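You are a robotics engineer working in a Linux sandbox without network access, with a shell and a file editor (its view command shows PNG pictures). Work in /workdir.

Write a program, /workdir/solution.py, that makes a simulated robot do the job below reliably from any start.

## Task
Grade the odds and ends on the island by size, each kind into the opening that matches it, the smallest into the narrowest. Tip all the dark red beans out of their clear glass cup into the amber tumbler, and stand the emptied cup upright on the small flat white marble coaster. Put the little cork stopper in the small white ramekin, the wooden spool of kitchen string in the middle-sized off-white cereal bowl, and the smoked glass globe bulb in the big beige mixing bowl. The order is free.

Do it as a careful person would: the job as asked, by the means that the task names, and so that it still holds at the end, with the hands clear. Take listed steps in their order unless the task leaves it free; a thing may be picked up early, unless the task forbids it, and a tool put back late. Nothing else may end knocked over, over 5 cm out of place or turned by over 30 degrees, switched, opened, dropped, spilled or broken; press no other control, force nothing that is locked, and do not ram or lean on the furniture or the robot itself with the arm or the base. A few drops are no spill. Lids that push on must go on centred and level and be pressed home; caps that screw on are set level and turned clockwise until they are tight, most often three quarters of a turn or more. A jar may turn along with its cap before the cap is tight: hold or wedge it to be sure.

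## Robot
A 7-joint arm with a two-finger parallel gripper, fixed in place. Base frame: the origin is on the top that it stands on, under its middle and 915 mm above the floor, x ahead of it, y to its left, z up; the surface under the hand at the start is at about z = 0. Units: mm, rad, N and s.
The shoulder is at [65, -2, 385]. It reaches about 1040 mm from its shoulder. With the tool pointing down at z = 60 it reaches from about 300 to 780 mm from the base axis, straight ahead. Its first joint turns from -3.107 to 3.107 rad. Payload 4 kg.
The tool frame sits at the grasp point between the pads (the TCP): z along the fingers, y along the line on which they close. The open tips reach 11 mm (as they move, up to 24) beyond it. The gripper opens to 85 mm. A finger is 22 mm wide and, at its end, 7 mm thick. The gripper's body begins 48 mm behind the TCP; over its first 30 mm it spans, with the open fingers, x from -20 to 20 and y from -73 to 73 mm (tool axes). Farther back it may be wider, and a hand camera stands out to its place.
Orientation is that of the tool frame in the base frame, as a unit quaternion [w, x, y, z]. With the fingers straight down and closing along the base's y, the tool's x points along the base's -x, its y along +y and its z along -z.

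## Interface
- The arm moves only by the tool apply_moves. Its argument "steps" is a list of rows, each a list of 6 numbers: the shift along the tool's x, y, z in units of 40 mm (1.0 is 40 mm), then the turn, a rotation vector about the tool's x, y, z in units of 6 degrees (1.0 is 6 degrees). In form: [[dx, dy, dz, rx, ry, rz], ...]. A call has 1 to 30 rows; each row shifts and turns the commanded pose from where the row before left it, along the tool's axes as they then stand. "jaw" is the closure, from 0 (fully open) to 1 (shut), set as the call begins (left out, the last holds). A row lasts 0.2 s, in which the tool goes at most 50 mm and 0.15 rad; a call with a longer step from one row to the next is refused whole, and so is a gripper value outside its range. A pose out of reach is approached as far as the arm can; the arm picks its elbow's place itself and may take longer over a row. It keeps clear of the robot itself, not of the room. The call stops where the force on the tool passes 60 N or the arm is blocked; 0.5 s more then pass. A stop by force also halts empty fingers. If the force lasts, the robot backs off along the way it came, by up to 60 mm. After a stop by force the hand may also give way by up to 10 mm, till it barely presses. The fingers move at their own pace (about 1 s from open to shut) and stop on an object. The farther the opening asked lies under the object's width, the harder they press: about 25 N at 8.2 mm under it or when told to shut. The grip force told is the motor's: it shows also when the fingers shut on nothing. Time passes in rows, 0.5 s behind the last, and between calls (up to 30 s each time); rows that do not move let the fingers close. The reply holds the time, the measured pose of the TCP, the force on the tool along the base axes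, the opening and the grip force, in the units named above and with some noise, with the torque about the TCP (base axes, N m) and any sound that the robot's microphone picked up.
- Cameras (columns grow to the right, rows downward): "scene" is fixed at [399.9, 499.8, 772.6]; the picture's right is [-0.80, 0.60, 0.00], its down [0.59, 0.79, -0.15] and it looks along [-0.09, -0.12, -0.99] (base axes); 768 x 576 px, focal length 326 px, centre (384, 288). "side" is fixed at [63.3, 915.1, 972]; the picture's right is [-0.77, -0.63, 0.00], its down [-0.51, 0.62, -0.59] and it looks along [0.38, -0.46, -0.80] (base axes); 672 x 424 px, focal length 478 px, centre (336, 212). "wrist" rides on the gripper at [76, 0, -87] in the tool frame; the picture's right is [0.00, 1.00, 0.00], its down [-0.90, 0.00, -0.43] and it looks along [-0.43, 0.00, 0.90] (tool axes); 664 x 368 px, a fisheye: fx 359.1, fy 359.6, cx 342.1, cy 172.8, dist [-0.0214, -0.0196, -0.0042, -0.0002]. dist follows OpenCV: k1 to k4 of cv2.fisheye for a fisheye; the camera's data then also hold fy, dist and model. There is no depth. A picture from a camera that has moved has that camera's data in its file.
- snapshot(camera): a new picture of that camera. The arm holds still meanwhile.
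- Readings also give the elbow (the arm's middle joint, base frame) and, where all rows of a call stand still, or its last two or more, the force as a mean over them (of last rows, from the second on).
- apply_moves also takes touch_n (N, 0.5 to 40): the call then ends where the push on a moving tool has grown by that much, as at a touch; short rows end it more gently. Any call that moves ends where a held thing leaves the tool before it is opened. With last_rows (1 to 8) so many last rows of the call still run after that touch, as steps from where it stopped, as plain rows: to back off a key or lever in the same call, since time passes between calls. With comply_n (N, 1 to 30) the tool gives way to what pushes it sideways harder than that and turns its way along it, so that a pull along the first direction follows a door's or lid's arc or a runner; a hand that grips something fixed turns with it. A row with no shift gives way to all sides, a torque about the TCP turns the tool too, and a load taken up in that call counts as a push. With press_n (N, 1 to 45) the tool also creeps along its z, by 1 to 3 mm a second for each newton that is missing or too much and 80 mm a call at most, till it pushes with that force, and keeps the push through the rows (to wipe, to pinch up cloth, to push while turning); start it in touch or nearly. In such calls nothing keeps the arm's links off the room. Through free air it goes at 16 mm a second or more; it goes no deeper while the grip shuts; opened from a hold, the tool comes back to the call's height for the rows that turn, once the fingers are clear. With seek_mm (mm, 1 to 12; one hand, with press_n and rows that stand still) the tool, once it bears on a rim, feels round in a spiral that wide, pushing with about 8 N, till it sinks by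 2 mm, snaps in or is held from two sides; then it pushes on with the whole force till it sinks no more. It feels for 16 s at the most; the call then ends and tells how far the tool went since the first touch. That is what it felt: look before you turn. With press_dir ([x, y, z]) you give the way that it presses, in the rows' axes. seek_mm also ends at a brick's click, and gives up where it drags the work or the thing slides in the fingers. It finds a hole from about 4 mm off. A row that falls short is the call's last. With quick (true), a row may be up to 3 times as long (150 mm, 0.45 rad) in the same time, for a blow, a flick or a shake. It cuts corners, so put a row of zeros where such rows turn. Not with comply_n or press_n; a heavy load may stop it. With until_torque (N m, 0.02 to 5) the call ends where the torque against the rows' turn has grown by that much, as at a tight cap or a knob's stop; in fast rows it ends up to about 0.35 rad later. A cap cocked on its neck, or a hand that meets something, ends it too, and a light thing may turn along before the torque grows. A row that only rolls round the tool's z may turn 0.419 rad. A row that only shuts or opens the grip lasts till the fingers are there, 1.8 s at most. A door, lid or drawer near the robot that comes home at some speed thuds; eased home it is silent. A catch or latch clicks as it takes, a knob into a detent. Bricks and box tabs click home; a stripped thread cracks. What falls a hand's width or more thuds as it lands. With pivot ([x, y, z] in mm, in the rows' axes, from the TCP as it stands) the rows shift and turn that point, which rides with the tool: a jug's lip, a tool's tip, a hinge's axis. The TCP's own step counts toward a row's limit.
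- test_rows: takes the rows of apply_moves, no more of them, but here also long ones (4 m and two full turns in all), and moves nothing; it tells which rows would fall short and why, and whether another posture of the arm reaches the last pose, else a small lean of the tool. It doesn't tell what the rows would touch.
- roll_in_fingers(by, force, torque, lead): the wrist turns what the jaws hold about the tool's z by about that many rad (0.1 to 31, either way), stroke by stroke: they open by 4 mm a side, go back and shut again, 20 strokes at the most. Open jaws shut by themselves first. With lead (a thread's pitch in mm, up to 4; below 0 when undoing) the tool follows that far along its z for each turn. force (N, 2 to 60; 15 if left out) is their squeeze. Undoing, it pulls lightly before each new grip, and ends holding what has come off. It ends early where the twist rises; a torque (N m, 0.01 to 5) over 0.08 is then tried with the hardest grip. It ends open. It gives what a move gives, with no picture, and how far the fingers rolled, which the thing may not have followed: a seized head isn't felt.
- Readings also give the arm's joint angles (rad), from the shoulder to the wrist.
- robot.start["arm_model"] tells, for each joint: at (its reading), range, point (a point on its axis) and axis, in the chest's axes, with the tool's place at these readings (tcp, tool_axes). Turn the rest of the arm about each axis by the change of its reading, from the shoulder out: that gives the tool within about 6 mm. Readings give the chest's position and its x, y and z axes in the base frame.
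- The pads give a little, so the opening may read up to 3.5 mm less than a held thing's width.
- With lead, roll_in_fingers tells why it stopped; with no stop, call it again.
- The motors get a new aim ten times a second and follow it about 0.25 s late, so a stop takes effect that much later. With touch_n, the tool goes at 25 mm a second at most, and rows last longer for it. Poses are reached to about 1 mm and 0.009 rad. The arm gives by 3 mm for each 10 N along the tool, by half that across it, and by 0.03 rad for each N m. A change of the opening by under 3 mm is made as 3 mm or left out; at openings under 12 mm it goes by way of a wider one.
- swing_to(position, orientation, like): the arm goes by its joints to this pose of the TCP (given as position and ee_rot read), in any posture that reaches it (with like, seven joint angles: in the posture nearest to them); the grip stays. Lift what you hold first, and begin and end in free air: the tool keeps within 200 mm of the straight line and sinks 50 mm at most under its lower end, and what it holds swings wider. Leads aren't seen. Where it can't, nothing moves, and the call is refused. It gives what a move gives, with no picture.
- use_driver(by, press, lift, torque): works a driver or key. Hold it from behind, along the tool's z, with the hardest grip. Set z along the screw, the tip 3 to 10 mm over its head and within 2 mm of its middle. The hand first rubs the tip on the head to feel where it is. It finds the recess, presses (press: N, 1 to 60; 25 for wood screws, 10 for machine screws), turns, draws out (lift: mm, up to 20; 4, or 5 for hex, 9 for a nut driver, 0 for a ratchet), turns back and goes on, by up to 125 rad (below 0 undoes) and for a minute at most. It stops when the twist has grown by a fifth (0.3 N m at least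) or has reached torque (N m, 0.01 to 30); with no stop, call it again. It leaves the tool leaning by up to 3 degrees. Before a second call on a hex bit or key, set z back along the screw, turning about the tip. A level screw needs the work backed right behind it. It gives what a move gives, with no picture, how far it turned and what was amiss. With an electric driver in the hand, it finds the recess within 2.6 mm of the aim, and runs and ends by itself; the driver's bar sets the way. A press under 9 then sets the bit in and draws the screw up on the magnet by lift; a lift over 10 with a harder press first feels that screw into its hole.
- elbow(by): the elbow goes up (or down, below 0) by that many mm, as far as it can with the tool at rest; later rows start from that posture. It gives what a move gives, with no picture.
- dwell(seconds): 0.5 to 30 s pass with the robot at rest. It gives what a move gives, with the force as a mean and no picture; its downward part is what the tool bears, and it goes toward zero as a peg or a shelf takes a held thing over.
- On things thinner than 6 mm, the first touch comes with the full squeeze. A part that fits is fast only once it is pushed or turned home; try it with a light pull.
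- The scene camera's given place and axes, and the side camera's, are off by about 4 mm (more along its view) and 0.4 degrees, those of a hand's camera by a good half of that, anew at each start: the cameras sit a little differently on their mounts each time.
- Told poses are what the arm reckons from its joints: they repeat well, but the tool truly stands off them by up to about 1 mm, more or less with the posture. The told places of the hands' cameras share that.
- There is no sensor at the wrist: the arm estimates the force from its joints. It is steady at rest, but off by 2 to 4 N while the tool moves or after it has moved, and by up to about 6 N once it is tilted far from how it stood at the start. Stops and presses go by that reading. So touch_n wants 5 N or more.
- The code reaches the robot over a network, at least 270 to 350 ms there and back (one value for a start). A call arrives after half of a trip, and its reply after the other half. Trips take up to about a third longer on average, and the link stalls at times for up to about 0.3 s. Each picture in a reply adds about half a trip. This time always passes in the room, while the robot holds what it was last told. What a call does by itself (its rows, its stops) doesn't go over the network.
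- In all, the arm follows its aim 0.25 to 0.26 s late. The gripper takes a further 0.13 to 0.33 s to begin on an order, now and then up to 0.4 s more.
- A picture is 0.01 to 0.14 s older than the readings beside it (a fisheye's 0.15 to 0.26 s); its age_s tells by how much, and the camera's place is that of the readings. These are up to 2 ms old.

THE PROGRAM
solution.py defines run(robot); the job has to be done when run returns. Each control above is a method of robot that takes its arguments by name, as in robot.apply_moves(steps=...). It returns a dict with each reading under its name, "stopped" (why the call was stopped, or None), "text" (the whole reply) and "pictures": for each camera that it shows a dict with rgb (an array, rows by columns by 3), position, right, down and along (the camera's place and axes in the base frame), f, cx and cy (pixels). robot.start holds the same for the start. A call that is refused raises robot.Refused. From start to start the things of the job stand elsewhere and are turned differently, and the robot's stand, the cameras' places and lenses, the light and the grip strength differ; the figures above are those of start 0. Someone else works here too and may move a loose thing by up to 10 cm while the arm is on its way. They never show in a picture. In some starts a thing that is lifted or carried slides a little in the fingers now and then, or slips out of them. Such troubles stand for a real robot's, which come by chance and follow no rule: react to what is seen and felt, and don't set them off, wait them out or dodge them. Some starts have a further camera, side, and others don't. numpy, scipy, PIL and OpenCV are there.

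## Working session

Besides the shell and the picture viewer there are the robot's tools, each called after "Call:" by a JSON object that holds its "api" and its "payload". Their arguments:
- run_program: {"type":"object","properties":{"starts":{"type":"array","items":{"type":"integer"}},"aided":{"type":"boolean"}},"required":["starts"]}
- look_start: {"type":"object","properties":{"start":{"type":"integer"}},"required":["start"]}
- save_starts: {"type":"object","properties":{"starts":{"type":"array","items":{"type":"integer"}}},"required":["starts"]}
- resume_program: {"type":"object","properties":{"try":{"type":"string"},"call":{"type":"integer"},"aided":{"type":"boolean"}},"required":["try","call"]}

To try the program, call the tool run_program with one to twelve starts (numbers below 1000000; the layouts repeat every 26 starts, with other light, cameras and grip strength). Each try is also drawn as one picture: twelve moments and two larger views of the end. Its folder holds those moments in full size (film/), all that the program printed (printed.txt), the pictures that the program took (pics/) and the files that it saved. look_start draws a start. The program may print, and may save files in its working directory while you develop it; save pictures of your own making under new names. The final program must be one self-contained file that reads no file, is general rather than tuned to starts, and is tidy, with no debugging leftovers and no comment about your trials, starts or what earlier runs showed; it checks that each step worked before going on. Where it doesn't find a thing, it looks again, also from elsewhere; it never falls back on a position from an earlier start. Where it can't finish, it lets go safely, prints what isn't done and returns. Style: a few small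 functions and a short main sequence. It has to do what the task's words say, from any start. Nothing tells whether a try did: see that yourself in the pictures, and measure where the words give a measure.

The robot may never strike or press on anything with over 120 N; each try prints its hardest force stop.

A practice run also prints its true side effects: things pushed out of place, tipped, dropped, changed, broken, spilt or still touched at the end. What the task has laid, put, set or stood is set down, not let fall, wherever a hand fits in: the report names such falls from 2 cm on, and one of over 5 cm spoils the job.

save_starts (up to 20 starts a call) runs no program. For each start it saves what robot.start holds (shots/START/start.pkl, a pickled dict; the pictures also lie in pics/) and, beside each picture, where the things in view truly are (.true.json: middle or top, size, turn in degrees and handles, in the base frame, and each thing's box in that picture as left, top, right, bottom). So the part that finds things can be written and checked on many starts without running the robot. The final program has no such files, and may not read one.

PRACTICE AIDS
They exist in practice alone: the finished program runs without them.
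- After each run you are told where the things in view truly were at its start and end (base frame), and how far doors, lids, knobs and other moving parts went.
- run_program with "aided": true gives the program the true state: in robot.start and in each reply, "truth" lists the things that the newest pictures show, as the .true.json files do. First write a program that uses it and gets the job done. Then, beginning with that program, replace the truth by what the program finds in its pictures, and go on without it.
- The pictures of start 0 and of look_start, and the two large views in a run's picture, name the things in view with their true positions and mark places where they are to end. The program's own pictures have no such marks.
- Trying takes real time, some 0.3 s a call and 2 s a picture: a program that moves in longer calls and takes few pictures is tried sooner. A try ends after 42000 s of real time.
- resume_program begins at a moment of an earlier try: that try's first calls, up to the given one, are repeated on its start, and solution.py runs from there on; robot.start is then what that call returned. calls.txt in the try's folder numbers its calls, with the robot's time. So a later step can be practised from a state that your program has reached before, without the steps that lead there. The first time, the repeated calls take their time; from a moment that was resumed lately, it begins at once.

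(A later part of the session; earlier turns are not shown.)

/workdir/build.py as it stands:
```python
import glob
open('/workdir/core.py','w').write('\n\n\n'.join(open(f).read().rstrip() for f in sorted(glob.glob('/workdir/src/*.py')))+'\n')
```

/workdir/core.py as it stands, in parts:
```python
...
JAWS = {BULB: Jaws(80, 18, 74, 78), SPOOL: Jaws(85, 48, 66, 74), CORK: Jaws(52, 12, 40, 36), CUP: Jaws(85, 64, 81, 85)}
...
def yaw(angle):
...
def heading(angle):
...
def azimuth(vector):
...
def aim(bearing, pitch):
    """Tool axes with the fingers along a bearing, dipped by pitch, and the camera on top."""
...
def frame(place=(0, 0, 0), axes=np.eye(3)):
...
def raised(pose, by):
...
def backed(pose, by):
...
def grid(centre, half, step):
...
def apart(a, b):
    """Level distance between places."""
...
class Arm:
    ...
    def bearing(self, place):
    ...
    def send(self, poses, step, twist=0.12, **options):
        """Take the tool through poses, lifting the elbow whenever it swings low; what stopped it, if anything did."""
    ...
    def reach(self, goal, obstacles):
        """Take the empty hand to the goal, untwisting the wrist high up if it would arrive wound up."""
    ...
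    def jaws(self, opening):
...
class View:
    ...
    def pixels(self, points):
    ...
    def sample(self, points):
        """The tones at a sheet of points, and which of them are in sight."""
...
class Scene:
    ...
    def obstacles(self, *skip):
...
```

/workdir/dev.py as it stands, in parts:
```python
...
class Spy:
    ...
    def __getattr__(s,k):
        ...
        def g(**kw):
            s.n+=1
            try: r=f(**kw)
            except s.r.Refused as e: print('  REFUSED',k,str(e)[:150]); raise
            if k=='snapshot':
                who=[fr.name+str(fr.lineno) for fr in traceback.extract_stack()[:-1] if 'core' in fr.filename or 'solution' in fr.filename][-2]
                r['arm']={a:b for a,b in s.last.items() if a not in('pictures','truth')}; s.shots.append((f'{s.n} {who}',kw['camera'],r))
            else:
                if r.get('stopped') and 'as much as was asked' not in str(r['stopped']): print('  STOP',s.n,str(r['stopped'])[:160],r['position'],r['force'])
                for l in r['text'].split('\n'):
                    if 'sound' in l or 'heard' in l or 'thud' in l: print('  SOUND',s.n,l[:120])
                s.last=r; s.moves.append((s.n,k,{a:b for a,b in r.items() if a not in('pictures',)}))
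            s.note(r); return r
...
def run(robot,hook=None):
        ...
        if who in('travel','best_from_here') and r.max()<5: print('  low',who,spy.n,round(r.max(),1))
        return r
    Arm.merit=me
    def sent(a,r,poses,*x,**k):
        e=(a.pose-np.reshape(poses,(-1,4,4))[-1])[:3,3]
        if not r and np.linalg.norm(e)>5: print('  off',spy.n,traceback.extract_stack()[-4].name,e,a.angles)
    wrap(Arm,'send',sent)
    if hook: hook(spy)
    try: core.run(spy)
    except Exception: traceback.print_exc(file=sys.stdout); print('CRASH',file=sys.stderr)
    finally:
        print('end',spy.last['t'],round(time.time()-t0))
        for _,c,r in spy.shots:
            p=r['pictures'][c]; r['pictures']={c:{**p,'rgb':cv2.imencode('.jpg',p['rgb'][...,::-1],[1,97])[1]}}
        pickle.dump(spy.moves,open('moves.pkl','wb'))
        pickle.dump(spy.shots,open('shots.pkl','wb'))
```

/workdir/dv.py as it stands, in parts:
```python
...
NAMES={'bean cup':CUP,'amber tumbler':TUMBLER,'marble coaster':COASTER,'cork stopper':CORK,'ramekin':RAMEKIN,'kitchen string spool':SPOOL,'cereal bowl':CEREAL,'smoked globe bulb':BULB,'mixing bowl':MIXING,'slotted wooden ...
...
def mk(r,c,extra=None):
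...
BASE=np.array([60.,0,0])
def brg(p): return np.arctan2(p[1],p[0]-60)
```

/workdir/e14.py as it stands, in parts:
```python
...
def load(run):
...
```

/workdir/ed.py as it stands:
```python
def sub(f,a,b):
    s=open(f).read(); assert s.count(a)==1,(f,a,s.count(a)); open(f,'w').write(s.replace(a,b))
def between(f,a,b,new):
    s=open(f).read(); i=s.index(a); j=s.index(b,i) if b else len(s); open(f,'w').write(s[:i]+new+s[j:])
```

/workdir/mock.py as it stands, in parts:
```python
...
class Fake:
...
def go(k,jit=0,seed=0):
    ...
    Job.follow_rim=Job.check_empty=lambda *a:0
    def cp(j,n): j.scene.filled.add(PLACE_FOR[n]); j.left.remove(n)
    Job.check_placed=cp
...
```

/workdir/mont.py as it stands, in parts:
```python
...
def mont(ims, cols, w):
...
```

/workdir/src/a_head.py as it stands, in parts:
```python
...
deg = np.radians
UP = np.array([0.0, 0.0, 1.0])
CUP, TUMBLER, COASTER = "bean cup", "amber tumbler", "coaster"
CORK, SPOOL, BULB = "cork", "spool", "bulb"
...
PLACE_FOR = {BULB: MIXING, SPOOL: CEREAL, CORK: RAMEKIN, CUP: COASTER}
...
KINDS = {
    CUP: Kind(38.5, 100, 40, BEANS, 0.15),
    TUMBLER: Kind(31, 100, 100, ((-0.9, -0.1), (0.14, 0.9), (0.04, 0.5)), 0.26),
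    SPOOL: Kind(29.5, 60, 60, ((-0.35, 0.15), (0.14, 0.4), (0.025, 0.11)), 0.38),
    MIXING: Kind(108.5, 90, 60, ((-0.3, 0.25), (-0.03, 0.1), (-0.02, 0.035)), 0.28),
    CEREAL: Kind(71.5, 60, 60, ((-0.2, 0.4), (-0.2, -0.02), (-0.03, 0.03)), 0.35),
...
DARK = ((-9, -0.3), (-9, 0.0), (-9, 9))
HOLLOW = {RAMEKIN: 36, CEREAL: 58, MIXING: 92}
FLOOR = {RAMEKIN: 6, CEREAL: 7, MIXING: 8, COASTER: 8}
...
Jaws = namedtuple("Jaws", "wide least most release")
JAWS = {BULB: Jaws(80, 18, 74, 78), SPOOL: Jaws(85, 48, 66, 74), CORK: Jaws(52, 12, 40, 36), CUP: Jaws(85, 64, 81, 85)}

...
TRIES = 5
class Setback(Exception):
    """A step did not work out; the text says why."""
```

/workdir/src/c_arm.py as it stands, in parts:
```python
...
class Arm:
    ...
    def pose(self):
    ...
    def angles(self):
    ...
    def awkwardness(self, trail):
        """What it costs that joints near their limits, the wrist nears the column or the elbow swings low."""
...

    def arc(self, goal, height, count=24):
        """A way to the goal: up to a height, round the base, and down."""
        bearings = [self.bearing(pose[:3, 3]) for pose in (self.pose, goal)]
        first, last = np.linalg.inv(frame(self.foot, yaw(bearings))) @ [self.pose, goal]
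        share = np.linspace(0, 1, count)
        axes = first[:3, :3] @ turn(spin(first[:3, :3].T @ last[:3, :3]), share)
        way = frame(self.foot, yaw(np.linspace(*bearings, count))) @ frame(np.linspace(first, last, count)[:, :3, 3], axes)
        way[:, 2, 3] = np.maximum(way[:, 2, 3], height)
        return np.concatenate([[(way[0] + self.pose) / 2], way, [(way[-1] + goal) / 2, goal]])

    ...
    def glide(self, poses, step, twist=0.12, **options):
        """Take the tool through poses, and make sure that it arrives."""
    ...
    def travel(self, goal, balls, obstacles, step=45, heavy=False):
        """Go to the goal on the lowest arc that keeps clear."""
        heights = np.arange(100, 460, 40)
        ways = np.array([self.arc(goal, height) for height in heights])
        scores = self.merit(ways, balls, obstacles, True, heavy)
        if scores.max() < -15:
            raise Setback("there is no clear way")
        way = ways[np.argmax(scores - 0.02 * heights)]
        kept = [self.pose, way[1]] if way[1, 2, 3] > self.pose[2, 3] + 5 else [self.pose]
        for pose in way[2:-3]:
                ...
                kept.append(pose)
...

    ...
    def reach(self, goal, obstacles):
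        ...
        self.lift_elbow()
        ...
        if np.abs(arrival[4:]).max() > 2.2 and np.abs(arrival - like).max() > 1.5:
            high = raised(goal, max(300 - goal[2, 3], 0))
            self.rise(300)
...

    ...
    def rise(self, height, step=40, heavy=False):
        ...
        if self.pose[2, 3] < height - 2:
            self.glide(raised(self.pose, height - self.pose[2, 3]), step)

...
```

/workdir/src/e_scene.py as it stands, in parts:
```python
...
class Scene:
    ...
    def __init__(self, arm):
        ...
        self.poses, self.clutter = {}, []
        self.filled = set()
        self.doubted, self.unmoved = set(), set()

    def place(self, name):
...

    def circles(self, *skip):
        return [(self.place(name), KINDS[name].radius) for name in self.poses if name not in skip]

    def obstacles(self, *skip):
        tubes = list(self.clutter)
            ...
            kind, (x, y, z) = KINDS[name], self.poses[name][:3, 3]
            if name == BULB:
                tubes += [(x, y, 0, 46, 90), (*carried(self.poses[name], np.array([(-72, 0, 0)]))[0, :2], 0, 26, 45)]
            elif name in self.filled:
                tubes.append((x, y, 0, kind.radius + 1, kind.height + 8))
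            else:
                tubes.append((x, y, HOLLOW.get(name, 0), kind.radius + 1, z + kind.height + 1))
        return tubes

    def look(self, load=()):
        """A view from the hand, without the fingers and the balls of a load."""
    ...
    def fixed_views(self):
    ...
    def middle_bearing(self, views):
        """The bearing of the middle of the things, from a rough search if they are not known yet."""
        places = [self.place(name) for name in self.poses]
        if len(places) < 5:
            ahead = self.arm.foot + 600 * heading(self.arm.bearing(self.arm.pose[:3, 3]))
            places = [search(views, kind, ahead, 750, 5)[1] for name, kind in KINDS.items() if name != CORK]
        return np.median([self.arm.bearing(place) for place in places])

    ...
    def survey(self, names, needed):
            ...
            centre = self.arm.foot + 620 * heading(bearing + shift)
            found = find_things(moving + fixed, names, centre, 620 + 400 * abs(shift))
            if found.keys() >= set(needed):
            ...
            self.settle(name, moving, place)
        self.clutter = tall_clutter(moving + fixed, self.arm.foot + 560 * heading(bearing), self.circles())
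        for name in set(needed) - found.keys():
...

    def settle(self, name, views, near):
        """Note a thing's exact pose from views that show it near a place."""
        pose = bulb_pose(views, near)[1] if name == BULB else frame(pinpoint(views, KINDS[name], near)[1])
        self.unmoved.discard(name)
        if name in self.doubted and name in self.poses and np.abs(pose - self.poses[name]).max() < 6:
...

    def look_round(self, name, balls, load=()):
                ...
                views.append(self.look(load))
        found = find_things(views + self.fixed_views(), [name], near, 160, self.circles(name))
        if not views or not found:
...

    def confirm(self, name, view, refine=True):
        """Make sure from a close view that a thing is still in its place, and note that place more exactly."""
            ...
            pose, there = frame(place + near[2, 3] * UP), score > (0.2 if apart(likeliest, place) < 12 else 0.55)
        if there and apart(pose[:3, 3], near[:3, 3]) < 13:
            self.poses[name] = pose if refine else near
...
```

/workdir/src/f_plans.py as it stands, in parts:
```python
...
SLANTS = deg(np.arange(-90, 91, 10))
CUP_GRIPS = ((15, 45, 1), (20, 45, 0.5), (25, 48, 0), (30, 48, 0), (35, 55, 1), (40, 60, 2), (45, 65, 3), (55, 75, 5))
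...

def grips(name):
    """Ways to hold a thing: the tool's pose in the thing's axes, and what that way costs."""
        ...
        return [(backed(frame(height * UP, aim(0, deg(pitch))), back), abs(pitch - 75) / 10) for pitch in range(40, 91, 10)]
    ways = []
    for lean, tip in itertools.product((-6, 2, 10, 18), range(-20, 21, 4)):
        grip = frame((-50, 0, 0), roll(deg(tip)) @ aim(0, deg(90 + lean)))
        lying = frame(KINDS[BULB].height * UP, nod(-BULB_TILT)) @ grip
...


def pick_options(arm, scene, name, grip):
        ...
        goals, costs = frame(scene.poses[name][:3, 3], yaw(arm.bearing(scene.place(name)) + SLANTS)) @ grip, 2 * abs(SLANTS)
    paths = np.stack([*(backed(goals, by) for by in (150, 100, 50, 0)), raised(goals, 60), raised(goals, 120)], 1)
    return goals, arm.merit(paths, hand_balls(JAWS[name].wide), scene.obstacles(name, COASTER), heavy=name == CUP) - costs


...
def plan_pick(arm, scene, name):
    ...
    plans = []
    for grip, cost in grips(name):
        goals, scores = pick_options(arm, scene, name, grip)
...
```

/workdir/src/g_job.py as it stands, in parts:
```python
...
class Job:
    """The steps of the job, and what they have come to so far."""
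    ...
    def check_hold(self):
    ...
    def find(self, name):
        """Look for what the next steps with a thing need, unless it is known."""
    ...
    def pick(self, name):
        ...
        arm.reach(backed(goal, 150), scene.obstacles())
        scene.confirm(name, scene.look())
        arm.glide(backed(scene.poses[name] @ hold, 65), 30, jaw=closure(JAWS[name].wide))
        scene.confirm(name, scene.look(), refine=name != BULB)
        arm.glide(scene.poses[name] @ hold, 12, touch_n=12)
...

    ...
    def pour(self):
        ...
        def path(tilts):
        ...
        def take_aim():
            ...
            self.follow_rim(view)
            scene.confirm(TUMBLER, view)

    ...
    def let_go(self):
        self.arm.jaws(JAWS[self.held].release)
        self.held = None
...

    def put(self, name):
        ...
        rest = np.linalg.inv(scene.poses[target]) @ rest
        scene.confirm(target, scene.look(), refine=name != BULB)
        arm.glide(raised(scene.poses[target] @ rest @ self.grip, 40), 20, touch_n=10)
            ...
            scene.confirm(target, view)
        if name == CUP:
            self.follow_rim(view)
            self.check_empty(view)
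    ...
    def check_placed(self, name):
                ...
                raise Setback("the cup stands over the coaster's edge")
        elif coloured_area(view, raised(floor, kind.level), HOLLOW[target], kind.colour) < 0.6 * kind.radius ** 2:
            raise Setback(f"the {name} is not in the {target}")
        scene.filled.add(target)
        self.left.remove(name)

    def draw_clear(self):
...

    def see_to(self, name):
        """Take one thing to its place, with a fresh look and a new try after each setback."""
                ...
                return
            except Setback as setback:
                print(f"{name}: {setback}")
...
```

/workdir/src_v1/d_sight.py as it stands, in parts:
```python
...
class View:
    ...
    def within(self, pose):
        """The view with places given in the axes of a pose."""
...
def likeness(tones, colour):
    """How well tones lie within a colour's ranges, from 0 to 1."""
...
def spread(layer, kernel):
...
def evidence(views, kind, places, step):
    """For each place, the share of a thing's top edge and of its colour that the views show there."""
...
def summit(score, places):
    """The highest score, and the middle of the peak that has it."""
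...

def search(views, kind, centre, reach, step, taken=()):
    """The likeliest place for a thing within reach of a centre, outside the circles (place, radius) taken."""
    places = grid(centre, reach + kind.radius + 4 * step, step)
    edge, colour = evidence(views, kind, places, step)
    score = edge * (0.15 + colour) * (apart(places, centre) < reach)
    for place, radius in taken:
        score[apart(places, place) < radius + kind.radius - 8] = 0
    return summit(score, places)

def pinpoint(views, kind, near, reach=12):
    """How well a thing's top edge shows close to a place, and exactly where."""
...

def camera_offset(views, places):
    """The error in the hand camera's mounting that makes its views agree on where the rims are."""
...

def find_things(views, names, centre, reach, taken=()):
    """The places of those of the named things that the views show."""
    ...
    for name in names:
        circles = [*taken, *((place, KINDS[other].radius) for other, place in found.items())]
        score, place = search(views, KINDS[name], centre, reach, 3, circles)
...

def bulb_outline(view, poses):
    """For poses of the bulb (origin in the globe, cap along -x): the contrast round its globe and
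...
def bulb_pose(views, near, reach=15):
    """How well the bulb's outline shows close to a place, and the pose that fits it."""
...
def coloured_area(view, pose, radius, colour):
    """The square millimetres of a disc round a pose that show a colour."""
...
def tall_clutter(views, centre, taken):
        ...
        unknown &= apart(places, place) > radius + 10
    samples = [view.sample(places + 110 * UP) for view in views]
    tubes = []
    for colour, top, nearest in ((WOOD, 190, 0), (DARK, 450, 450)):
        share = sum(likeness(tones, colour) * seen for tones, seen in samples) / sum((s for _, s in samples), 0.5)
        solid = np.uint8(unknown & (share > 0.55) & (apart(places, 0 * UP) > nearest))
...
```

```bash
cd /workdir && python - <<'E'
from ed import *
f='src/c_arm.py'
sub(f,'''    def arc(''','''    def drawn_in(self, poses):
        """Poses moved level toward the base, as far as it takes to reach them."""
        wrist = poses[..., :3, 3] - self.hand * poses[..., :3, 2] - self.shoulder
        farthest = np.sqrt(np.maximum((0.99 * (self.upper + self.fore)) ** 2 - wrist[..., 2] ** 2, 0))
        return frame(np.minimum(farthest / apart(wrist, 0 * UP) - 1, 0)[..., None] * wrist * (1, 1, 0)) @ poses

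    def arc(''')
sub(f,'''        return np.concatenate([[(way[0]''','''        way = self.drawn_in(way)
        return np.concatenate([[(way[0]''')
sub(f,'if scores.max() < -15:','if scores.max() + 1.5 * self.awkwardness(self.angles[None]) < -25:')
sub(f,'high = raised(goal, max(300 - goal[2, 3], 0))','high = self.drawn_in(raised(goal, max(300 - goal[2, 3], 0)))')
sub(f,'self.glide(raised(self.pose, height - self.pose[2, 3]), step)','self.glide(self.drawn_in(raised(self.pose, height - self.pose[2, 3])), step)')
sub('src/f_plans.py','grip = frame((-50, 0, 0)','grip = frame((-40, 0, 0)')
sub('src/a_head.py','BULB: Jaws(80, 18, 74, 78)','BULB: Jaws(85, 18, 82, 85)')
E
python build.py
cat > e18.py <<'E'
from e14 import *
ims=[]
for run,k0 in (('019_start97',165),('019_start100',180),('019_start85',217)):
    S=[s for s in load(run) if int(s[0].split()[0])>k0]; T={}
    for n,c,r in S:
        for t in r['truth']: T[NAMES.get(t['name'])]=t
    P=np.array(T[CORK]['centre'],float); row=[]
    for n,c,r in S:
        v=mk(r,c); p=v.pixels(P).astype(int); im=r['pictures'][c]['rgb']; h=int(35*v.lens['f']/np.linalg.norm(v.pose[:3,3]-P))
        if h<p[0]<im.shape[1]-h and h*.6<p[1]<im.shape[0]-h*.6:
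            o=cv2.resize(cv2.copyMakeBorder(im,h,h,h,h,0)[p[1]:p[1]+2*h,p[0]:p[0]+2*h,::-1],(160,160),interpolation=cv2.INTER_CUBIC); row.append(o)
            print(run[-3:],c,np.round(100*v.sample(grid(P,4,2)+15*UP)[0].mean((0,1))),np.round(100*v.sample(grid(T[SPOOL]['centre'],8,2)+52*UP)[0].mean((0,1))))
    ims+=row[-8:]
cv2.imwrite('v/a.png',mont(ims,8,160))
E
python e18.py | paste - - 
```

```text
t97 scene [-24.  20.   8.] [30. -5.  0.]	t97 side [-27.  24.  10.] [21. -6. -0.]
t97 wrist [-19.  24.  11.] [0. 0. 0.]	t97 wrist [-34.  22.  10.] [22. -8. -0.]
t97 wrist [-39.  19.  11.] [21. -9. -0.]	t97 wrist [-37.  21.  11.] [16. -9. -1.]
t97 wrist [-36.  24.  10.] [19. -7.  0.]	t97 wrist [-23.  23.  11.] [-107.  -10.   -1.]
t97 wrist [-15.  22.   9.] [0. 0. 0.]	t97 wrist [-23.  23.  11.] [0. 0. 0.]
t97 scene [-21.  19.   9.] [31. -5. -0.]	t97 side [-26.  24.  11.] [22. -6. -1.]
t97 wrist [-30.  23.  11.] [20. -8.  0.]	100 scene [-2. 11.  3.] [31. -3. -0.]
100 side [-10.  21.   8.] [21. -5. -0.]	100 wrist [ 8. 23. 10.] [0. 0. 0.]
100 wrist [-12.  18.   8.] [19. -6. -0.]	100 wrist [-17.  17.  10.] [20. -9.  0.]
100 wrist [-20.  18.  10.] [15. -8.  0.]	100 wrist [-13.  18.   9.] [18. -7.  1.]
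100 wrist [-5. 18.  7.] [24. -7. -0.]	100 wrist [ 2. 19.  7.] [31. -6. -2.]
100 wrist [-9. 18.  8.] [0. 0. 0.]	100 scene [-6. 14.  5.] [34. -5. -0.]
100 side [-12.  21.   9.] [23. -5.  0.]	t85 scene [-11.  23.  10.] [26. -5.  0.]
t85 side [-3. 20.  8.] [30. -6. -1.]	t85 wrist [-15.  21.  10.] [0. 0. 0.]
t85 wrist [-31.  22.  11.] [ 9. -6.  1.]	t85 wrist [-22.  20.  10.] [14. -8.  0.]
t85 wrist [-17.  19.   9.] [15. -8.  1.]	t85 wrist [-16.  20.   9.] [18. -8.  1.]
t85 wrist [-13.  20.   8.] [15. -7.  0.]	t85 wrist [-13.  20.   9.] [-99. -10.  -0.]
t85 wrist [-19.  18.   9.] [-74.  -8.  -1.]	t85 wrist [-14.  22.   9.] [0. 0. 0.]
t85 wrist [-17.  22.  10.] [0. 0. 0.]	t85 scene [-11.  22.  10.] [26. -5. -0.]
t85 side [-3. 20.  9.] [30. -6. -0.]	t85 wrist [-14.  19.   9.] [14. -9.  1.]
t85 wrist [-20.  19.  10.] [11. -8.  1.]	
```

View /workdir/v/a.png

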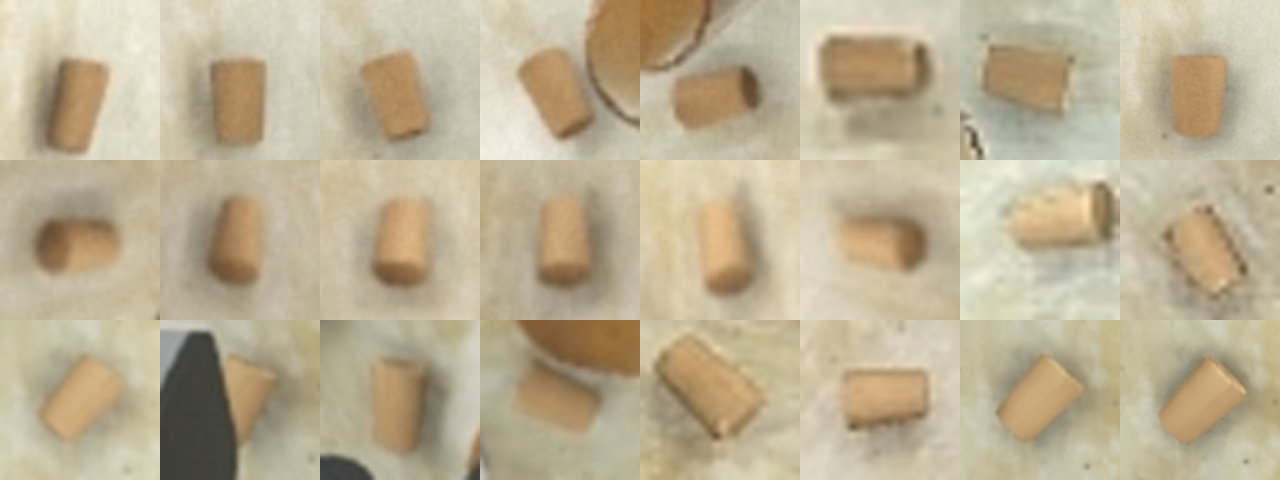

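```bash
cd /workdir && python - <<'E'
from ed import *
sub('src/a_head.py','''HOLLOW = {''','''STRING = ((0.0, 0.7), (-0.25, -0.015), (-0.04, 0.035))

# A thing on its side, from above: the height at which it is judged, and patches that have a colour or
# lack it (middle and half size, along and across its axis).
LYING = {
    SPOOL: (54, [((0, 0), (22, 20), STRING, True),
                 *(((along, 0), (2.5, 18), KINDS[SPOOL].colour, True) for along in (-29, 29))]),
    CORK: (14, [((0, 0), (17, 11), KINDS[CORK].colour, True),
                *(((0, across), (15, 4), KINDS[CORK].colour, False) for across in (-18, 18)),
                *(((along, 0), (4, 9), KINDS[CORK].colour, False) for along in (-27, 27))]),
}
HOLLOW = {''')
sub('src/d_sight.py','''def camera_offset(''','''def lying_pose(views, name, centre, reach, step, taken=()):
    """How well a thing shows on its side within reach of a centre, and its pose, with x along its axis."""
    (height, patches), places = LYING[name], grid(centre, reach + 40, step)
    shares = {colour: colour_share(views, places + height * UP, colour) for colour in {patch[2] for patch in patches}}
    fits = []
    for angle in deg(np.arange(0, 180, 5 * step)):
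        score = free_for(KINDS[name], places, taken) * (apart(places, centre) < reach)
        for middle, half, colour, wanted in patches:
            box = np.clip((half - np.abs((grid((0, 0), 38, step) @ yaw(angle))[..., :2] - middle)) / step + 0.5, 0, 1).prod(-1)
            share = spread(shares[colour], box / box.sum())
            score = score * (share if wanted else 1 - share)
        fits.append((*summit(score, places), angle))
    score, place, angle = max(fits, key=lambda fit: fit[0])
    return score, frame(place, yaw(angle))


def camera_offset(''')
sub('src/d_sight.py','''def search(''','''def colour_share(views, places, colour):
    """For each place, the share of the views in which it shows a colour."""
    samples = [view.sample(places) for view in views]
    return sum(likeness(tones, colour) * seen for tones, seen in samples) / sum((seen for _, seen in samples), 0.15 * np.sqrt(len(views)))


def free_for(kind, places, taken):
    """At which places a thing would stay clear of the rings (place, inner radius, outer radius) taken."""
    free = np.ones(places.shape[:-1], bool)
    for place, inner, outer in taken:
        distance = apart(places, place)
        free &= (distance < inner - kind.radius) | (distance > outer + kind.radius - 8)
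    return free


def search(''')
between('src/d_sight.py','''    score = edge * (0.15 + colour) * (apart''','def pinpoint','''    return summit(edge * (0.15 + colour) * (apart(places, centre) < reach) * free_for(kind, places, taken), places)


''')
sub('src/d_sight.py','outside the circles (place, radius) taken','clear of the rings taken')
sub('src/d_sight.py','circles = [*taken, *((place, KINDS[other].radius) for','circles = [*taken, *((place, 0, KINDS[other].radius) for')
sub('src/d_sight.py','''    for place, radius in taken:
        unknown''','''    for place, _, radius in taken:
        unknown''')
sub('src/d_sight.py','''    samples = [view.sample(places + 110 * UP) for view in views]
''','')
sub('src/d_sight.py','''sum(likeness(tones, colour) * seen for tones, seen in samples) / sum((s for _, s in samples), 0.5)''','colour_share(views, places + 110 * UP, colour)')
sub('src/e_scene.py','(self.place(name), KINDS[name].radius) for','(self.place(name), 0, KINDS[name].radius) for')
E
python build.py
cat > e19.py <<'E'
from e14 import *
for run,k0,k1 in (('019_start97',165,192),('019_start100',180,207),('019_start85',217,243),('014_start79',58,83),('019_start97',0,26),('019_start100',0,26),('019_start85',0,26),('014_start79',0,22),('018_start96',0,26),('018_start98',0,26),('014_start84',0,22),('014_start89',0,22)):
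    A=[(int(s[0].split()[0]),)+s[1:] for s in load(run)]; S=[s for s in A if k0<s[0]<=k1]; T={}
    for n,c,r in S:
        for t in r['truth']: T[NAMES.get(t['name'])]=t
    V=[mk(r,c) for n,c,r in S]; H=[v for v in V if v.on_hand]
    ctr=BASE+620*heading(np.median([brg(T[n]['centre']) for n in KINDS]))
    for name in (SPOOL,CORK):
        P=np.array(T[name]['centre'],float)*[1,1,0]; tk=[(np.array(T[n]['centre']),HOLLOW.get(n,0),KINDS[n].radius) for n in KINDS if n!=name]
        t=time.time(); s,p=lying_pose(V,name,ctr,620,3,tk); t=time.time()-t
        s2,p2=lying_pose(V,name,ctr,760,3,tk+[(P,0,40)])
        s3,p3=lying_pose(H,name,p[:3,3],15,1)
        u=search(V,KINDS[name],P,30,3)[0]; u2=search(V,KINDS[name],ctr,760,3,tk+[(P,0,40)])
        print(run[-3:],name,T[name]['tilt'],f'lying {s:.2f} e{apart(p[:3,3],P):.0f} next {s2:.2f} {p2[:2,3].round()} fine {s3:.2f} e{apart(p3[:3,3],P):.0f} a{(np.degrees(azimuth(p3[:3,0]))-T[name]["yaw"])%180:.0f} | upright {u:.2f} next {u2[0]:.2f} pin {pinpoint(H,KINDS[name],P)[0]:.2f} t{t:.1f}',end=' ')
        if T[name]['tilt']>45:
            for n,c,r in A:
                if n>k1 and n<k1+12 and c=='wrist' and apart(np.array(r['arm']['position']),P)<60:
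                    s4,p4=lying_pose([mk(r,c)],name,P,15,1); print(f'close {s4:.2f} e{apart(p4[:3,3],P):.0f} a{np.degrees(azimuth(p4[:3,0])-azimuth(p3[:3,0])):.0f}',end=' ')
        print()
E
python e19.py
```

```text
t97 spool 90 lying 0.08 e321 next 0.08 [179. 300.] fine 0.00 e334 a89 | upright 0.07 next 0.15 pin 0.41 t1.3 close 0.24 e7 a0 close 0.35 e6 a0 
t97 cork 86 lying 0.52 e5 next 0.28 [116. 394.] fine 0.57 e6 a143 | upright 0.16 next 0.12 pin 0.10 t1.2 close 0.83 e6 a5 
100 spool 90 lying 0.04 e420 next 0.04 [204. 334.] fine 0.00 e419 a91 | upright 0.07 next 0.10 pin 0.35 t1.3 close 0.20 e1 a0 close 0.25 e3 a0 
100 cork 86 lying 0.59 e2 next 0.26 [500. 584.] fine 0.67 e2 a93 | upright 0.12 next 0.17 pin 0.12 t1.1 
t85 spool 90 lying 0.11 e3 next 0.00 [301. -42.] fine 0.09 e2 a89 | upright 0.07 next 0.12 pin 0.46 t1.2 close 0.18 e3 a0 close 0.23 e6 a5 
t85 cork 86 lying 0.60 e2 next 0.25 [320. 125.] fine 0.67 e1 a79 | upright 0.16 next 0.16 pin 0.23 t1.0 close 0.84 e2 a0 close 0.85 e1 a-5 
t79 spool 90 lying 0.06 e2 next 0.02 [165. 385.] fine 0.09 e7 a89 | upright 0.06 next 0.15 pin 0.32 t1.0 
t79 cork 0 lying 0.54 e5 next 0.31 [165. 386.] fine 0.51 e5 a164 | upright 0.57 next 0.16 pin 0.71 t1.0 
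t97 spool 0 lying 0.02 e363 next 0.02 [113. 396.] fine 0.00 e350 a24 | upright 0.76 next 0.17 pin 0.66 t1.3 
t97 cork 0 lying 0.26 e670 next 0.26 [119. 393.] fine 0.34 e677 a146 | upright 0.41 next 0.19 pin 0.42 t1.2 
100 spool 0 lying 0.01 e327 next 0.01 [116. 450.] fine 0.00 e327 a172 | upright 0.82 next 0.11 pin 0.79 t1.1 
100 cork 0 lying 0.41 e5 next 0.26 [138. 442.] fine 0.50 e8 a1 | upright 0.43 next 0.15 pin 0.48 t1.2 
t85 spool 0 lying 0.01 e563 next 0.01 [268. 168.] fine 0.00 e550 a100 | upright 0.76 next 0.09 pin 0.70 t1.3 
t85 cork 0 lying 0.36 e3 next 0.23 [331.  92.] fine 0.45 e6 a134 | upright 0.57 next 0.13 pin 0.61 t1.2 
t79 spool 0 lying 0.01 e457 next 0.01 [169. 388.] fine 0.00 e459 a117 | upright 0.78 next 0.13 pin 0.71 t1.2 
t79 cork 0 lying 0.57 e5 next 0.34 [242. 269.] fine 0.54 e5 a169 | upright 0.55 next 0.13 pin 0.67 t1.2 
t96 spool 0 lying 0.01 e13 next 0.01 [204. 378.] fine 0.01 e13 a50 | upright 0.71 next 0.12 pin 0.66 t1.3 
t96 cork 0 lying 0.33 e6 next 0.29 [111. 453.] fine 0.33 e5 a34 | upright 0.49 next 0.11 pin 0.50 t1.0 
t98 spool 0 lying 0.01 e519 next 0.01 [ 69. 444.] fine 0.00 e514 a79 | upright 0.81 next 0.11 pin 0.72 t1.3 
t98 cork 0 lying 0.49 e4 next 0.36 [176. 310.] fine 0.55 e8 a6 | upright 0.55 next 0.18 pin 0.55 t1.2 
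t84 spool 0 lying 0.02 e534 next 0.02 [231. -46.] fine 0.00 e519 a68 | upright 0.70 next 0.12 pin 0.62 t1.2 
t84 cork 0 lying 0.44 e3 next 0.23 [190.  -9.] fine 0.47 e2 a98 | upright 0.46 next 0.19 pin 0.56 t1.0 
t89 spool 0 lying 0.02 e516 next 0.02 [258. 234.] fine 0.00 e536 a160 | upright 0.78 next 0.19 pin 0.81 t1.2 
t89 cork 0 lying 0.43 e3 next 0.16 [273. 226.] fine 0.54 e4 a72 | upright 0.53 next 0.20 pin 0.66 t1.2 
```

```bash
cd /workdir && cat > e20.py <<'E'
from e14 import *
ims=[]
for run,k0,k1 in (('019_start97',165,192),('019_start100',180,207),('019_start85',217,243),('014_start79',58,83)):
    A=[(int(s[0].split()[0]),)+s[1:] for s in load(run)]; S=[s for s in A if k0<s[0]<=k1]; T={}
    for n,c,r in S:
        for t in r['truth']: T[NAMES.get(t['name'])]=t
    V=[mk(r,c) for n,c,r in S]; P=np.array(T[SPOOL]['centre'],float)*[1,1,0]
    for z in (46,50,54):
      for col in (KINDS[SPOOL].colour,((-0.6,0.3),(0.07,0.45),(0.015,0.15))):
        g=grid(P,60,.6)+z*UP; w=colour_share(V,g,STRING); o=colour_share(V,g,col)
        ims.append(np.uint8(np.dstack([w,w*.5,o])*255))
cv2.imwrite('v/a.png',mont(ims,6,200))
E
python e20.py
```

```text
(no output)
```

View /workdir/v/a.png

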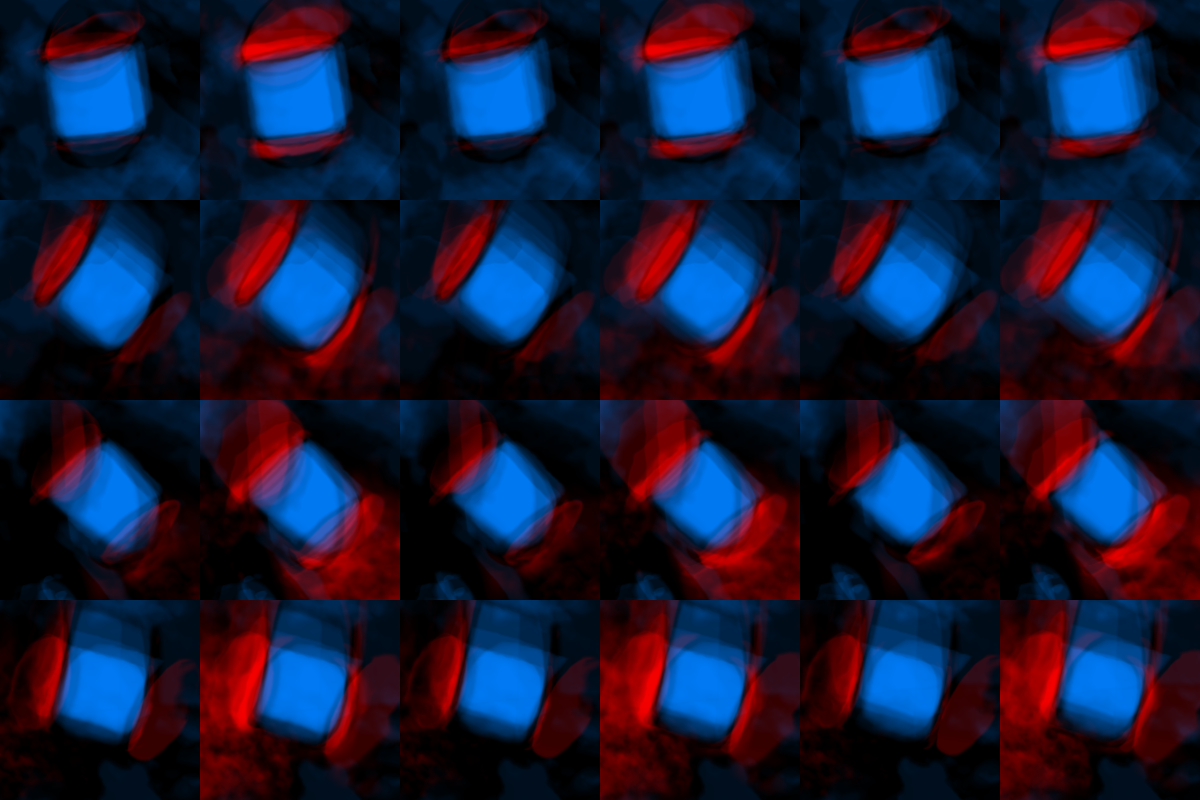

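```bash
cd /workdir && python - <<'E'
from ed import *
between('src/a_head.py','''STRING = (''','HOLLOW = {','''STRING = ((0.0, 0.7), (-0.25, -0.015), (-0.04, 0.035))
FLANGE = ((-0.6, 0.3), (0.07, 0.45), (0.015, 0.15))

# A thing on its side: the height at which it is judged, the least score that counts as seen, and patches
# that have a colour or lack it, each with its middle and its half size along and across the thing's axis.
Lying = namedtuple("Lying", "level least patches")
LYING = {
    SPOOL: Lying(51, 0.13, [((0, 0), (22, 21), STRING, True),
                            *(((along, 0), (2.5, 20), FLANGE, True) for along in (-30, 30)),
                            *(((along, 0), (2.5, 20), STRING, False) for along in (-30, 30))]),
    CORK: Lying(14, 0.25, [((0, 0), (17, 11), KINDS[CORK].colour, True),
                           *(((0, across), (15, 4), KINDS[CORK].colour, False) for across in (-20, 20)),
                           *(((along, 0), (4, 9), KINDS[CORK].colour, False) for along in (-30, 30))]),
}
''')
sub('src/d_sight.py','(height, patches), places','(level, _, patches), places')
sub('src/d_sight.py','colour_share(views, places + height * UP, colour) for','colour_share(views, places + level * UP, colour) for')
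sub('src/d_sight.py','(share if wanted else 1 - share)','(share if wanted else (1 - share) ** 2)')
E
python build.py; python e19.py | cut -d'|' -f1,2 | sed 's/| upright.*t[01]\.[0-9]//'
```

```text
t97 spool 90 lying 0.17 e6 next 0.07 [ 71. 352.] fine 0.17 e9 a94  close 0.39 e7 a0 close 0.49 e7 a-5 
t97 cork 86 lying 0.49 e4 next 0.23 [114. 396.] fine 0.56 e7 a133  close 0.83 e6 a15 
100 spool 90 lying 0.26 e6 next 0.07 [144. 316.] fine 0.51 e2 a86  close 0.32 e1 a10 close 0.32 e2 a0 
100 cork 86 lying 0.61 e3 next 0.24 [138. 442.] fine 0.70 e2 a93  
t85 spool 90 lying 0.23 e2 next 0.01 [ 634. -316.] fine 0.26 e3 a89  close 0.35 e3 a5 close 0.36 e3 a0 
t85 cork 86 lying 0.62 e3 next 0.22 [332.  74.] fine 0.65 e2 a69  close 0.84 e2 a10 close 0.85 e0 a5 
t79 spool 90 lying 0.35 e2 next 0.05 [156. 385.] fine 0.45 e8 a89  
t79 cork 0 lying 0.55 e5 next 0.29 [162. 388.] fine 0.52 e5 a159  
t97 spool 0 lying 0.04 e363 next 0.04 [113. 394.] fine 0.00 e351 a24  
t97 cork 0 lying 0.24 e672 next 0.24 [117. 394.] fine 0.31 e671 a21  
100 spool 0 lying 0.03 e327 next 0.03 [117. 448.] fine 0.01 e333 a167  
100 cork 0 lying 0.43 e5 next 0.27 [138. 441.] fine 0.53 e8 a176  
t85 spool 0 lying 0.02 e27 next 0.02 [250. 179.] fine 0.03 e25 a15  
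t85 cork 0 lying 0.32 e3 next 0.20 [334.  59.] fine 0.48 e6 a139  
t79 spool 0 lying 0.03 e469 next 0.03 [156. 386.] fine 0.00 e465 a117  
t79 cork 0 lying 0.59 e5 next 0.31 [241. 268.] fine 0.56 e5 a164  
t96 spool 0 lying 0.04 e420 next 0.04 [244. 371.] fine 0.01 e433 a70  
t96 cork 0 lying 0.33 e3 next 0.28 [111. 453.] fine 0.33 e4 a174  
t98 spool 0 lying 0.01 e523 next 0.01 [ 66. 441.] fine 0.01 e518 a94  
t98 cork 0 lying 0.51 e4 next 0.27 [176. 311.] fine 0.58 e9 a6  
t84 spool 0 lying 0.04 e34 next 0.03 [222. -45.] fine 0.03 e30 a113  
t84 cork 0 lying 0.45 e4 next 0.14 [187.  -3.] fine 0.48 e3 a93  
t89 spool 0 lying 0.04 e561 next 0.04 [242. 288.] fine 0.00 e575 a160  
t89 cork 0 lying 0.46 e3 next 0.14 [271. 225.] fine 0.56 e4 a67  
```

```bash
cd /workdir && python - <<'E'
from ed import *
f='src/a_head.py'
sub(f,'Lying(51, 0.13','Lying(51, 0.11'); sub(f,'Lying(14, 0.25','Lying(14, 0.37')
f='src/d_sight.py'
between(f,'def free_for(','def pinpoint','''def free_for(name, places, taken):
    """At which places a thing can be, given the places of others: clear of them, or one in the other's hollow."""
    free = np.ones(places.shape[:-1], bool)
    for other, place in taken.items():
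        small, large = sorted((name, other), key=lambda thing: thing in HOLLOW)
        inside = HOLLOW.get(large, 0) - KINDS[small].radius if small in (BULB, SPOOL, CORK) else 0
        distance = apart(places, place)
        free &= (distance < inside) | (distance > KINDS[name].radius + KINDS[other].radius - 8)
    return free


def search(views, name, centre, reach, step, taken):
    """How well a thing shows within reach of a centre, and its likeliest place beside the places taken."""
    places = grid(centre, reach + KINDS[name].radius + 4 * step, step)
    edge, colour = evidence(views, KINDS[name], places, step)
    return summit(edge * (0.15 + colour) * (apart(places, centre) < reach) * free_for(name, places, taken), places)


''')
between(f,'def lying_pose(','def camera_offset','''def lying_pose(views, name, near, reach, step, taken):
    """How well a thing shows on its side within reach of a pose, and its own pose, with x along its axis."""
    (level, _, patches), places = LYING[name], grid(near[:3, 3], reach + 40, step)
    allowed = free_for(name, places, taken) & (apart(places, near[:3, 3]) < reach)
    shares = {colour: colour_share(views, places + level * UP, colour) for colour in {patch[2] for patch in patches}}
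    fits = []
    for axes in near[:3, :3] @ yaw(deg(np.arange(-90, 90, 5 * step))):
        score, offsets = allowed, (grid((0, 0), 38, step) @ axes)[..., :2]
        for middle, half, colour, wanted in patches:
            box = np.clip((half - np.abs(offsets - middle)) / step + 0.5, 0, 1).prod(-1)
            share = spread(shares[colour], box / box.sum())
            score = score * (share if wanted else (1 - share) ** 2)
        fits.append((*summit(score, places), axes))
    score, place, axes = max(fits, key=lambda fit: fit[0])
    return score, frame(place, axes)


''')
between(f,'def find_things(','def bulb_outline','''def find_things(views, names, centre, reach, taken):
    """The places of those of the named things that the views show, standing or on their sides."""
    found = {}
    for name in names:
        score, place = search(views, name, centre, reach, 3, taken | found)
        if score > KINDS[name].least:
            found[name] = place
        elif name in LYING:
            score, pose = lying_pose(views, name, frame(centre), reach, 3, taken | found)
            if score > LYING[name].least:
                found[name] = pose[:3, 3]
    return found


''')
sub(f,'''    for place, _, radius in taken:
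        unknown &= apart(places, place) > radius + 10''','''    for name, place in taken.items():
        unknown &= apart(places, place) > KINDS[name].radius + 10''')
f='src/e_scene.py'
sub(f,'''        self.filled = set()
        self.doubted, self.unmoved = set(), set()
''','''        self.filled, self.lying = set(), set()
        self.doubted = set()  # missed by a close look
        self.unmoved = set()  # missed by a close look, but then found in the same place from elsewhere
''')
between(f,'    def circles(','    def obstacles','''    def places(self, *skip):
        return {name: self.place(name) for name in self.poses if name not in skip}

    def support(self, place):
        """The bowl or the coaster under a place, if there is one."""
        under = [name for name in FLOOR.keys() & self.poses.keys() if apart(place, self.place(name)) < KINDS[name].radius]
        return under[0] if under else None

''')
sub(f,'''        places = [self.place(name) for name in self.poses]
''','''        places = self.places().values()
''')
sub(f,'[search(views, kind, ahead, 750, 5)[1] for name, kind in KINDS.items() if name != CORK]','[search(views, name, ahead, 750, 5, {})[1] for name in KINDS if name != CORK]')
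sub(f,'620 + 400 * abs(shift))','620 + 400 * abs(shift), {})')
sub(f,'heading(bearing), self.circles())','heading(bearing), self.places())')
between(f,'        pose = bulb_pose(views, near)[1]','        self.unmoved.discard','''        floor = frame(FLOOR.get(self.support(near), 0) * (name in PLACE_FOR) * UP)
        self.lying.discard(name)
        if name in LYING and search(views, name, near, 15, 3, {})[0] < 0.8 * KINDS[name].least:
            self.lying.add(name)
        pose = self.fit(name, views, floor @ frame(near))[1]
''')
sub(f,'''    def settle(''','''    def fit(self, name, views, near):
        """How well a thing shows close to a pose, and its exact pose."""
        floor, place = frame(near[2, 3] * UP), near[:3, 3] * (1, 1, 0)
        if name == BULB:
            return bulb_pose(views, place)
        views = [view.within(floor) for view in views]
        if name in self.lying:
            score, pose = lying_pose(views, name, frame(place, near[:3, :3]), 16, 1, {})
            return score, floor @ pose
        score, place = pinpoint(views, KINDS[name], place, 14)
        return score, floor @ frame(place)

    def settle(''')
sub(f,'near, 160, self.circles(name))','near, 160, self.places(name))')
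between(f,'    def confirm(','        if there and','''    def confirm(self, name, views, refine=True):
        """Make sure that a thing is still in its place, and note that place more exactly."""
        near = self.poses[name]
        score, pose = self.fit(name, views, near)
        if name == BULB:
            there = score > 0.25 and near[:3, 0] @ pose[:3, 0] > 0.96
        elif name in self.lying:
            there = score > LYING[name].least
        else:
            views = [view.within(frame(near[2, 3] * UP)) for view in views]
            _, likeliest = search(views, name, pose[:3, 3], 115, 2, self.places(name, CUP, COASTER))
            there = score > (0.2 if apart(likeliest, pose[:3, 3]) < 12 else 0.55)
''')
f='src/f_plans.py'
between(f,'def grips(','    ways = []','''def grips(name, lying):
    """Ways to hold a thing: the tool's pose in the thing's axes, and what that way costs."""
    if name == CUP:
        return [(frame((-2, 0, height), aim(0, deg(pitch))), cost) for pitch, height, cost in CUP_GRIPS]
    if name != BULB:
        height, back = (23, 11) if name == CORK else (40, 0)
        return [(backed(frame((height - 5 * lying) * UP, aim(0, deg(pitch))), back), abs(pitch - 75) / 10)
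                for pitch in range(50 if lying else 40, 91, 10)]
''')
between(f,'''    if name == BULB:
        goals, costs = (scene''','    paths = np.stack([*(backed','''    if name == BULB:
        turns, costs = [0.0], 0
    elif name in scene.lying:
        turns = deg(np.add.outer((0, 90, 180, 270), (-15, 0, 15)).ravel())
        costs = 3 * abs(np.sin(turns)) + 6 * abs(np.sin(2 * turns))
    else:
        turns, costs = arm.bearing(scene.place(name)) + SLANTS, 2 * abs(SLANTS)
    goals = scene.poses[name] @ frame(axes=yaw(turns)) @ grip
''')
sub(f,'in grips(name):','in grips(name, name in scene.lying):')
f='src/g_job.py'
sub(f,'scene.confirm(name, scene.look())','scene.confirm(name, [scene.look()])')
sub(f,'scene.confirm(name, scene.look(), refine','scene.confirm(name, [scene.look()], refine')
sub(f,'scene.confirm(TUMBLER, view)','scene.confirm(TUMBLER, [view])')
between(f,'        scene.confirm(target, scene.look(), refine','        if name == CUP:\n            self.follow_rim','''        scene.confirm(target, scene.fixed_views() if name == BULB else [scene.look()], refine=name != BULB)
        if arm.send(raised(scene.poses[target] @ rest @ self.grip, 40), 20, touch_n=10):
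            scene.doubted.add(target)
            raise Setback(f"the way down to the {target} was cut short")
        if name != BULB:
            view = scene.look()
            scene.confirm(target, [view])
''')
sub(f,'''        elif coloured_area(view, raised(floor, kind.level), HOLLOW[target], kind.colour) < 0.6 * kind.radius ** 2:
            raise Setback(f"the {name} is not in the {target}")
        scene.filled.add(target)
        self.left.remove(name)
''','''        else:
            colour = FLANGE if name == SPOOL else kind.colour
            if coloured_area(view, raised(floor, kind.level), HOLLOW[target], colour) < 0.25 * kind.radius ** 2:
                raise Setback(f"the {name} is not in the {target}")
''')
between(f,'    def see_to(','            except Setback as','''    def take_to_place(self, name):
        """One try with a thing, from wherever the last one ended."""
        self.find(name)
        self.in_doubt = False
        if not self.held:
            if name != CUP and self.scene.support(self.scene.place(name)) == PLACE_FOR[name]:
                return
            self.pick(name)
        if name == CUP and not self.poured:
            self.pour()
        self.put(name)
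        self.check_placed(name)

    def see_to(self, name):
        """Take one thing to its place, with a fresh look and a new try after each setback."""
        for _ in range(TRIES):
            try:
                self.take_to_place(name)
                self.scene.filled.add(PLACE_FOR[name])
                self.left.remove(name)
                return
''')
sub('mock.py',"def cp(j,n): j.scene.filled.add(PLACE_FOR[n]); j.left.remove(n)","def cp(j,n): pass")
E
python build.py; export OMP_NUM_THREADS=1; (python mock.py "range(0,13)" > m1.txt 2>&1 & python mock.py "range(13,26)" > m2.txt 2>&1; wait); cat m1.txt m2.txt | sed 's/| spoo.*| z/z/'
```

```text
0 bulb p19@73 10 10 z337 j3 0.95 slack 0.39 sw1 rows642 5s
1 bulb p20@64 9 9 z367 j3 1.09 slack 0.38 sw1 rows672 5s
2 bulb p20@65 8 8 z395 j3 1.03 slack 0.40 sw1 rows638 5s
3 bulb p20@64 8 8 z420 j3 1.10 slack 0.26 sw1 rows711 5s
4 bulb p19@71 10 10 z385 j3 1.00 slack 0.22 sw1 rows683 5s
5 bulb p19@71 10 10 z363 j3 1.01 slack 0.34 sw1 rows685 6s
6 bulb p22@65 7 7 z344 j3 1.01 slack 0.38 sw1 rows678 5s
7 bulb p21@65 8 8 z346 j3 1.00 slack 0.27 sw1 rows667 5s
8 bulb p20@71 10 10 z398 j3 0.70 slack 0.35 sw1 rows670 5s
9 bulb p19@69 11 11 z352 j3 1.10 slack 0.42 sw1 rows652 5s
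10 bulb p21@65 9 9 z364 j3 1.03 slack 0.40 sw1 rows628 5s
11 bulb p20@69 10 10 z414 j3 1.00 slack 0.20 sw1 rows671 6s
12 bulb p19@71 11 11 z278 j3 1.00 slack 0.24 sw1 rows687 5s
13 bulb p20@64 8 8 z477 j3 1.11 slack 0.14 sw1 rows659 6s
14 bulb p20@71 9 9 z382 j3 1.07 slack 0.16 sw1 rows688 6s
15 bulb p20@64 9 9 z403 j3 1.11 slack 0.38 sw1 rows672 5s
16 bulb p20@64 8 8 z396 j3 1.08 slack 0.28 sw1 rows647 5s
17 bulb p20@65 9 9 z365 j3 1.05 slack 0.31 sw1 rows644 5s
18 bulb p19@69 11 11 z355 j3 1.08 slack 0.38 sw1 rows660 5s
19 bulb p20@64 8 8 z353 j3 1.14 slack 0.39 sw1 rows671 5s
20 bulb p19@73 10 10 z304 j3 0.97 slack 0.39 sw1 rows670 5s
21 bulb p19@69 11 11 z332 j3 1.09 slack 0.40 sw1 rows680 5s
22 bulb p19@69 10 10 z342 j3 1.08 slack 0.40 sw1 rows668 5s
23 bulb p19@71 11 11 z346 j3 1.03 slack 0.39 sw1 rows675 5s
24 bulb p20@65 8 8 z382 j3 1.03 slack 0.31 sw1 rows668 5s
25 bulb p20@69 10 10 z454 j3 0.70 slack 0.39 sw1 rows668 5s
```

```bash
cd /workdir && python - <<'E'
from ed import *
sub('src/g_job.py','self.arm.jaws(JAWS[self.held].release)','self.arm.jaws(max(JAWS[self.held].release, self.arm.opening + 8))')
sub('dev.py','''    try: core.run(spy)
''','''    try:
        core.run(spy); j=spy.job; a=j.arm
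        print('elbow',round(min(m[2]['elbow'][2] for m in spy.moves)),[l for m in spy.moves for l in m[2]['text'].split('\\n') if 'leant' in l or 'out of reach' in l and m[1]!='elbow'][:2])
        if TUMBLER in j.scene.poses:
            p=j.scene.place(TUMBLER); a.reach(frame(p+80*UP,aim(a.bearing(p),deg(45)))@frame((55,0,-170)),j.scene.obstacles()); j.scene.look()
''')
sub('dev.py',"or 'solution' in fr.filename","or 'solution' in fr.filename or fr.name=='run'")
open('dev.py','a').write('''
def drop(spy):
    f=Job.carry; done=set()
    def c(j,goal):
        if j.held in(SPOOL,CORK) and j.held not in done:
            done.add(j.held); a=j.arm; P=a.pose
            a.glide(a.drawn_in(frame(P[:3,3]-20*UP,aim(a.bearing(P[:3,3])+np.random.uniform(-.6,.6),deg(35)))),30); a.jaws(85); a.jaws(0); j.check_hold()
        f(j,goal)
    Job.carry=c
''')
E
python build.py; cat > solution.py <<'E'
import sys
sys.path.insert(0,'/workdir')
import dev
def run(robot): dev.run(robot,dev.drop)
E
```

```text
(no output)
```

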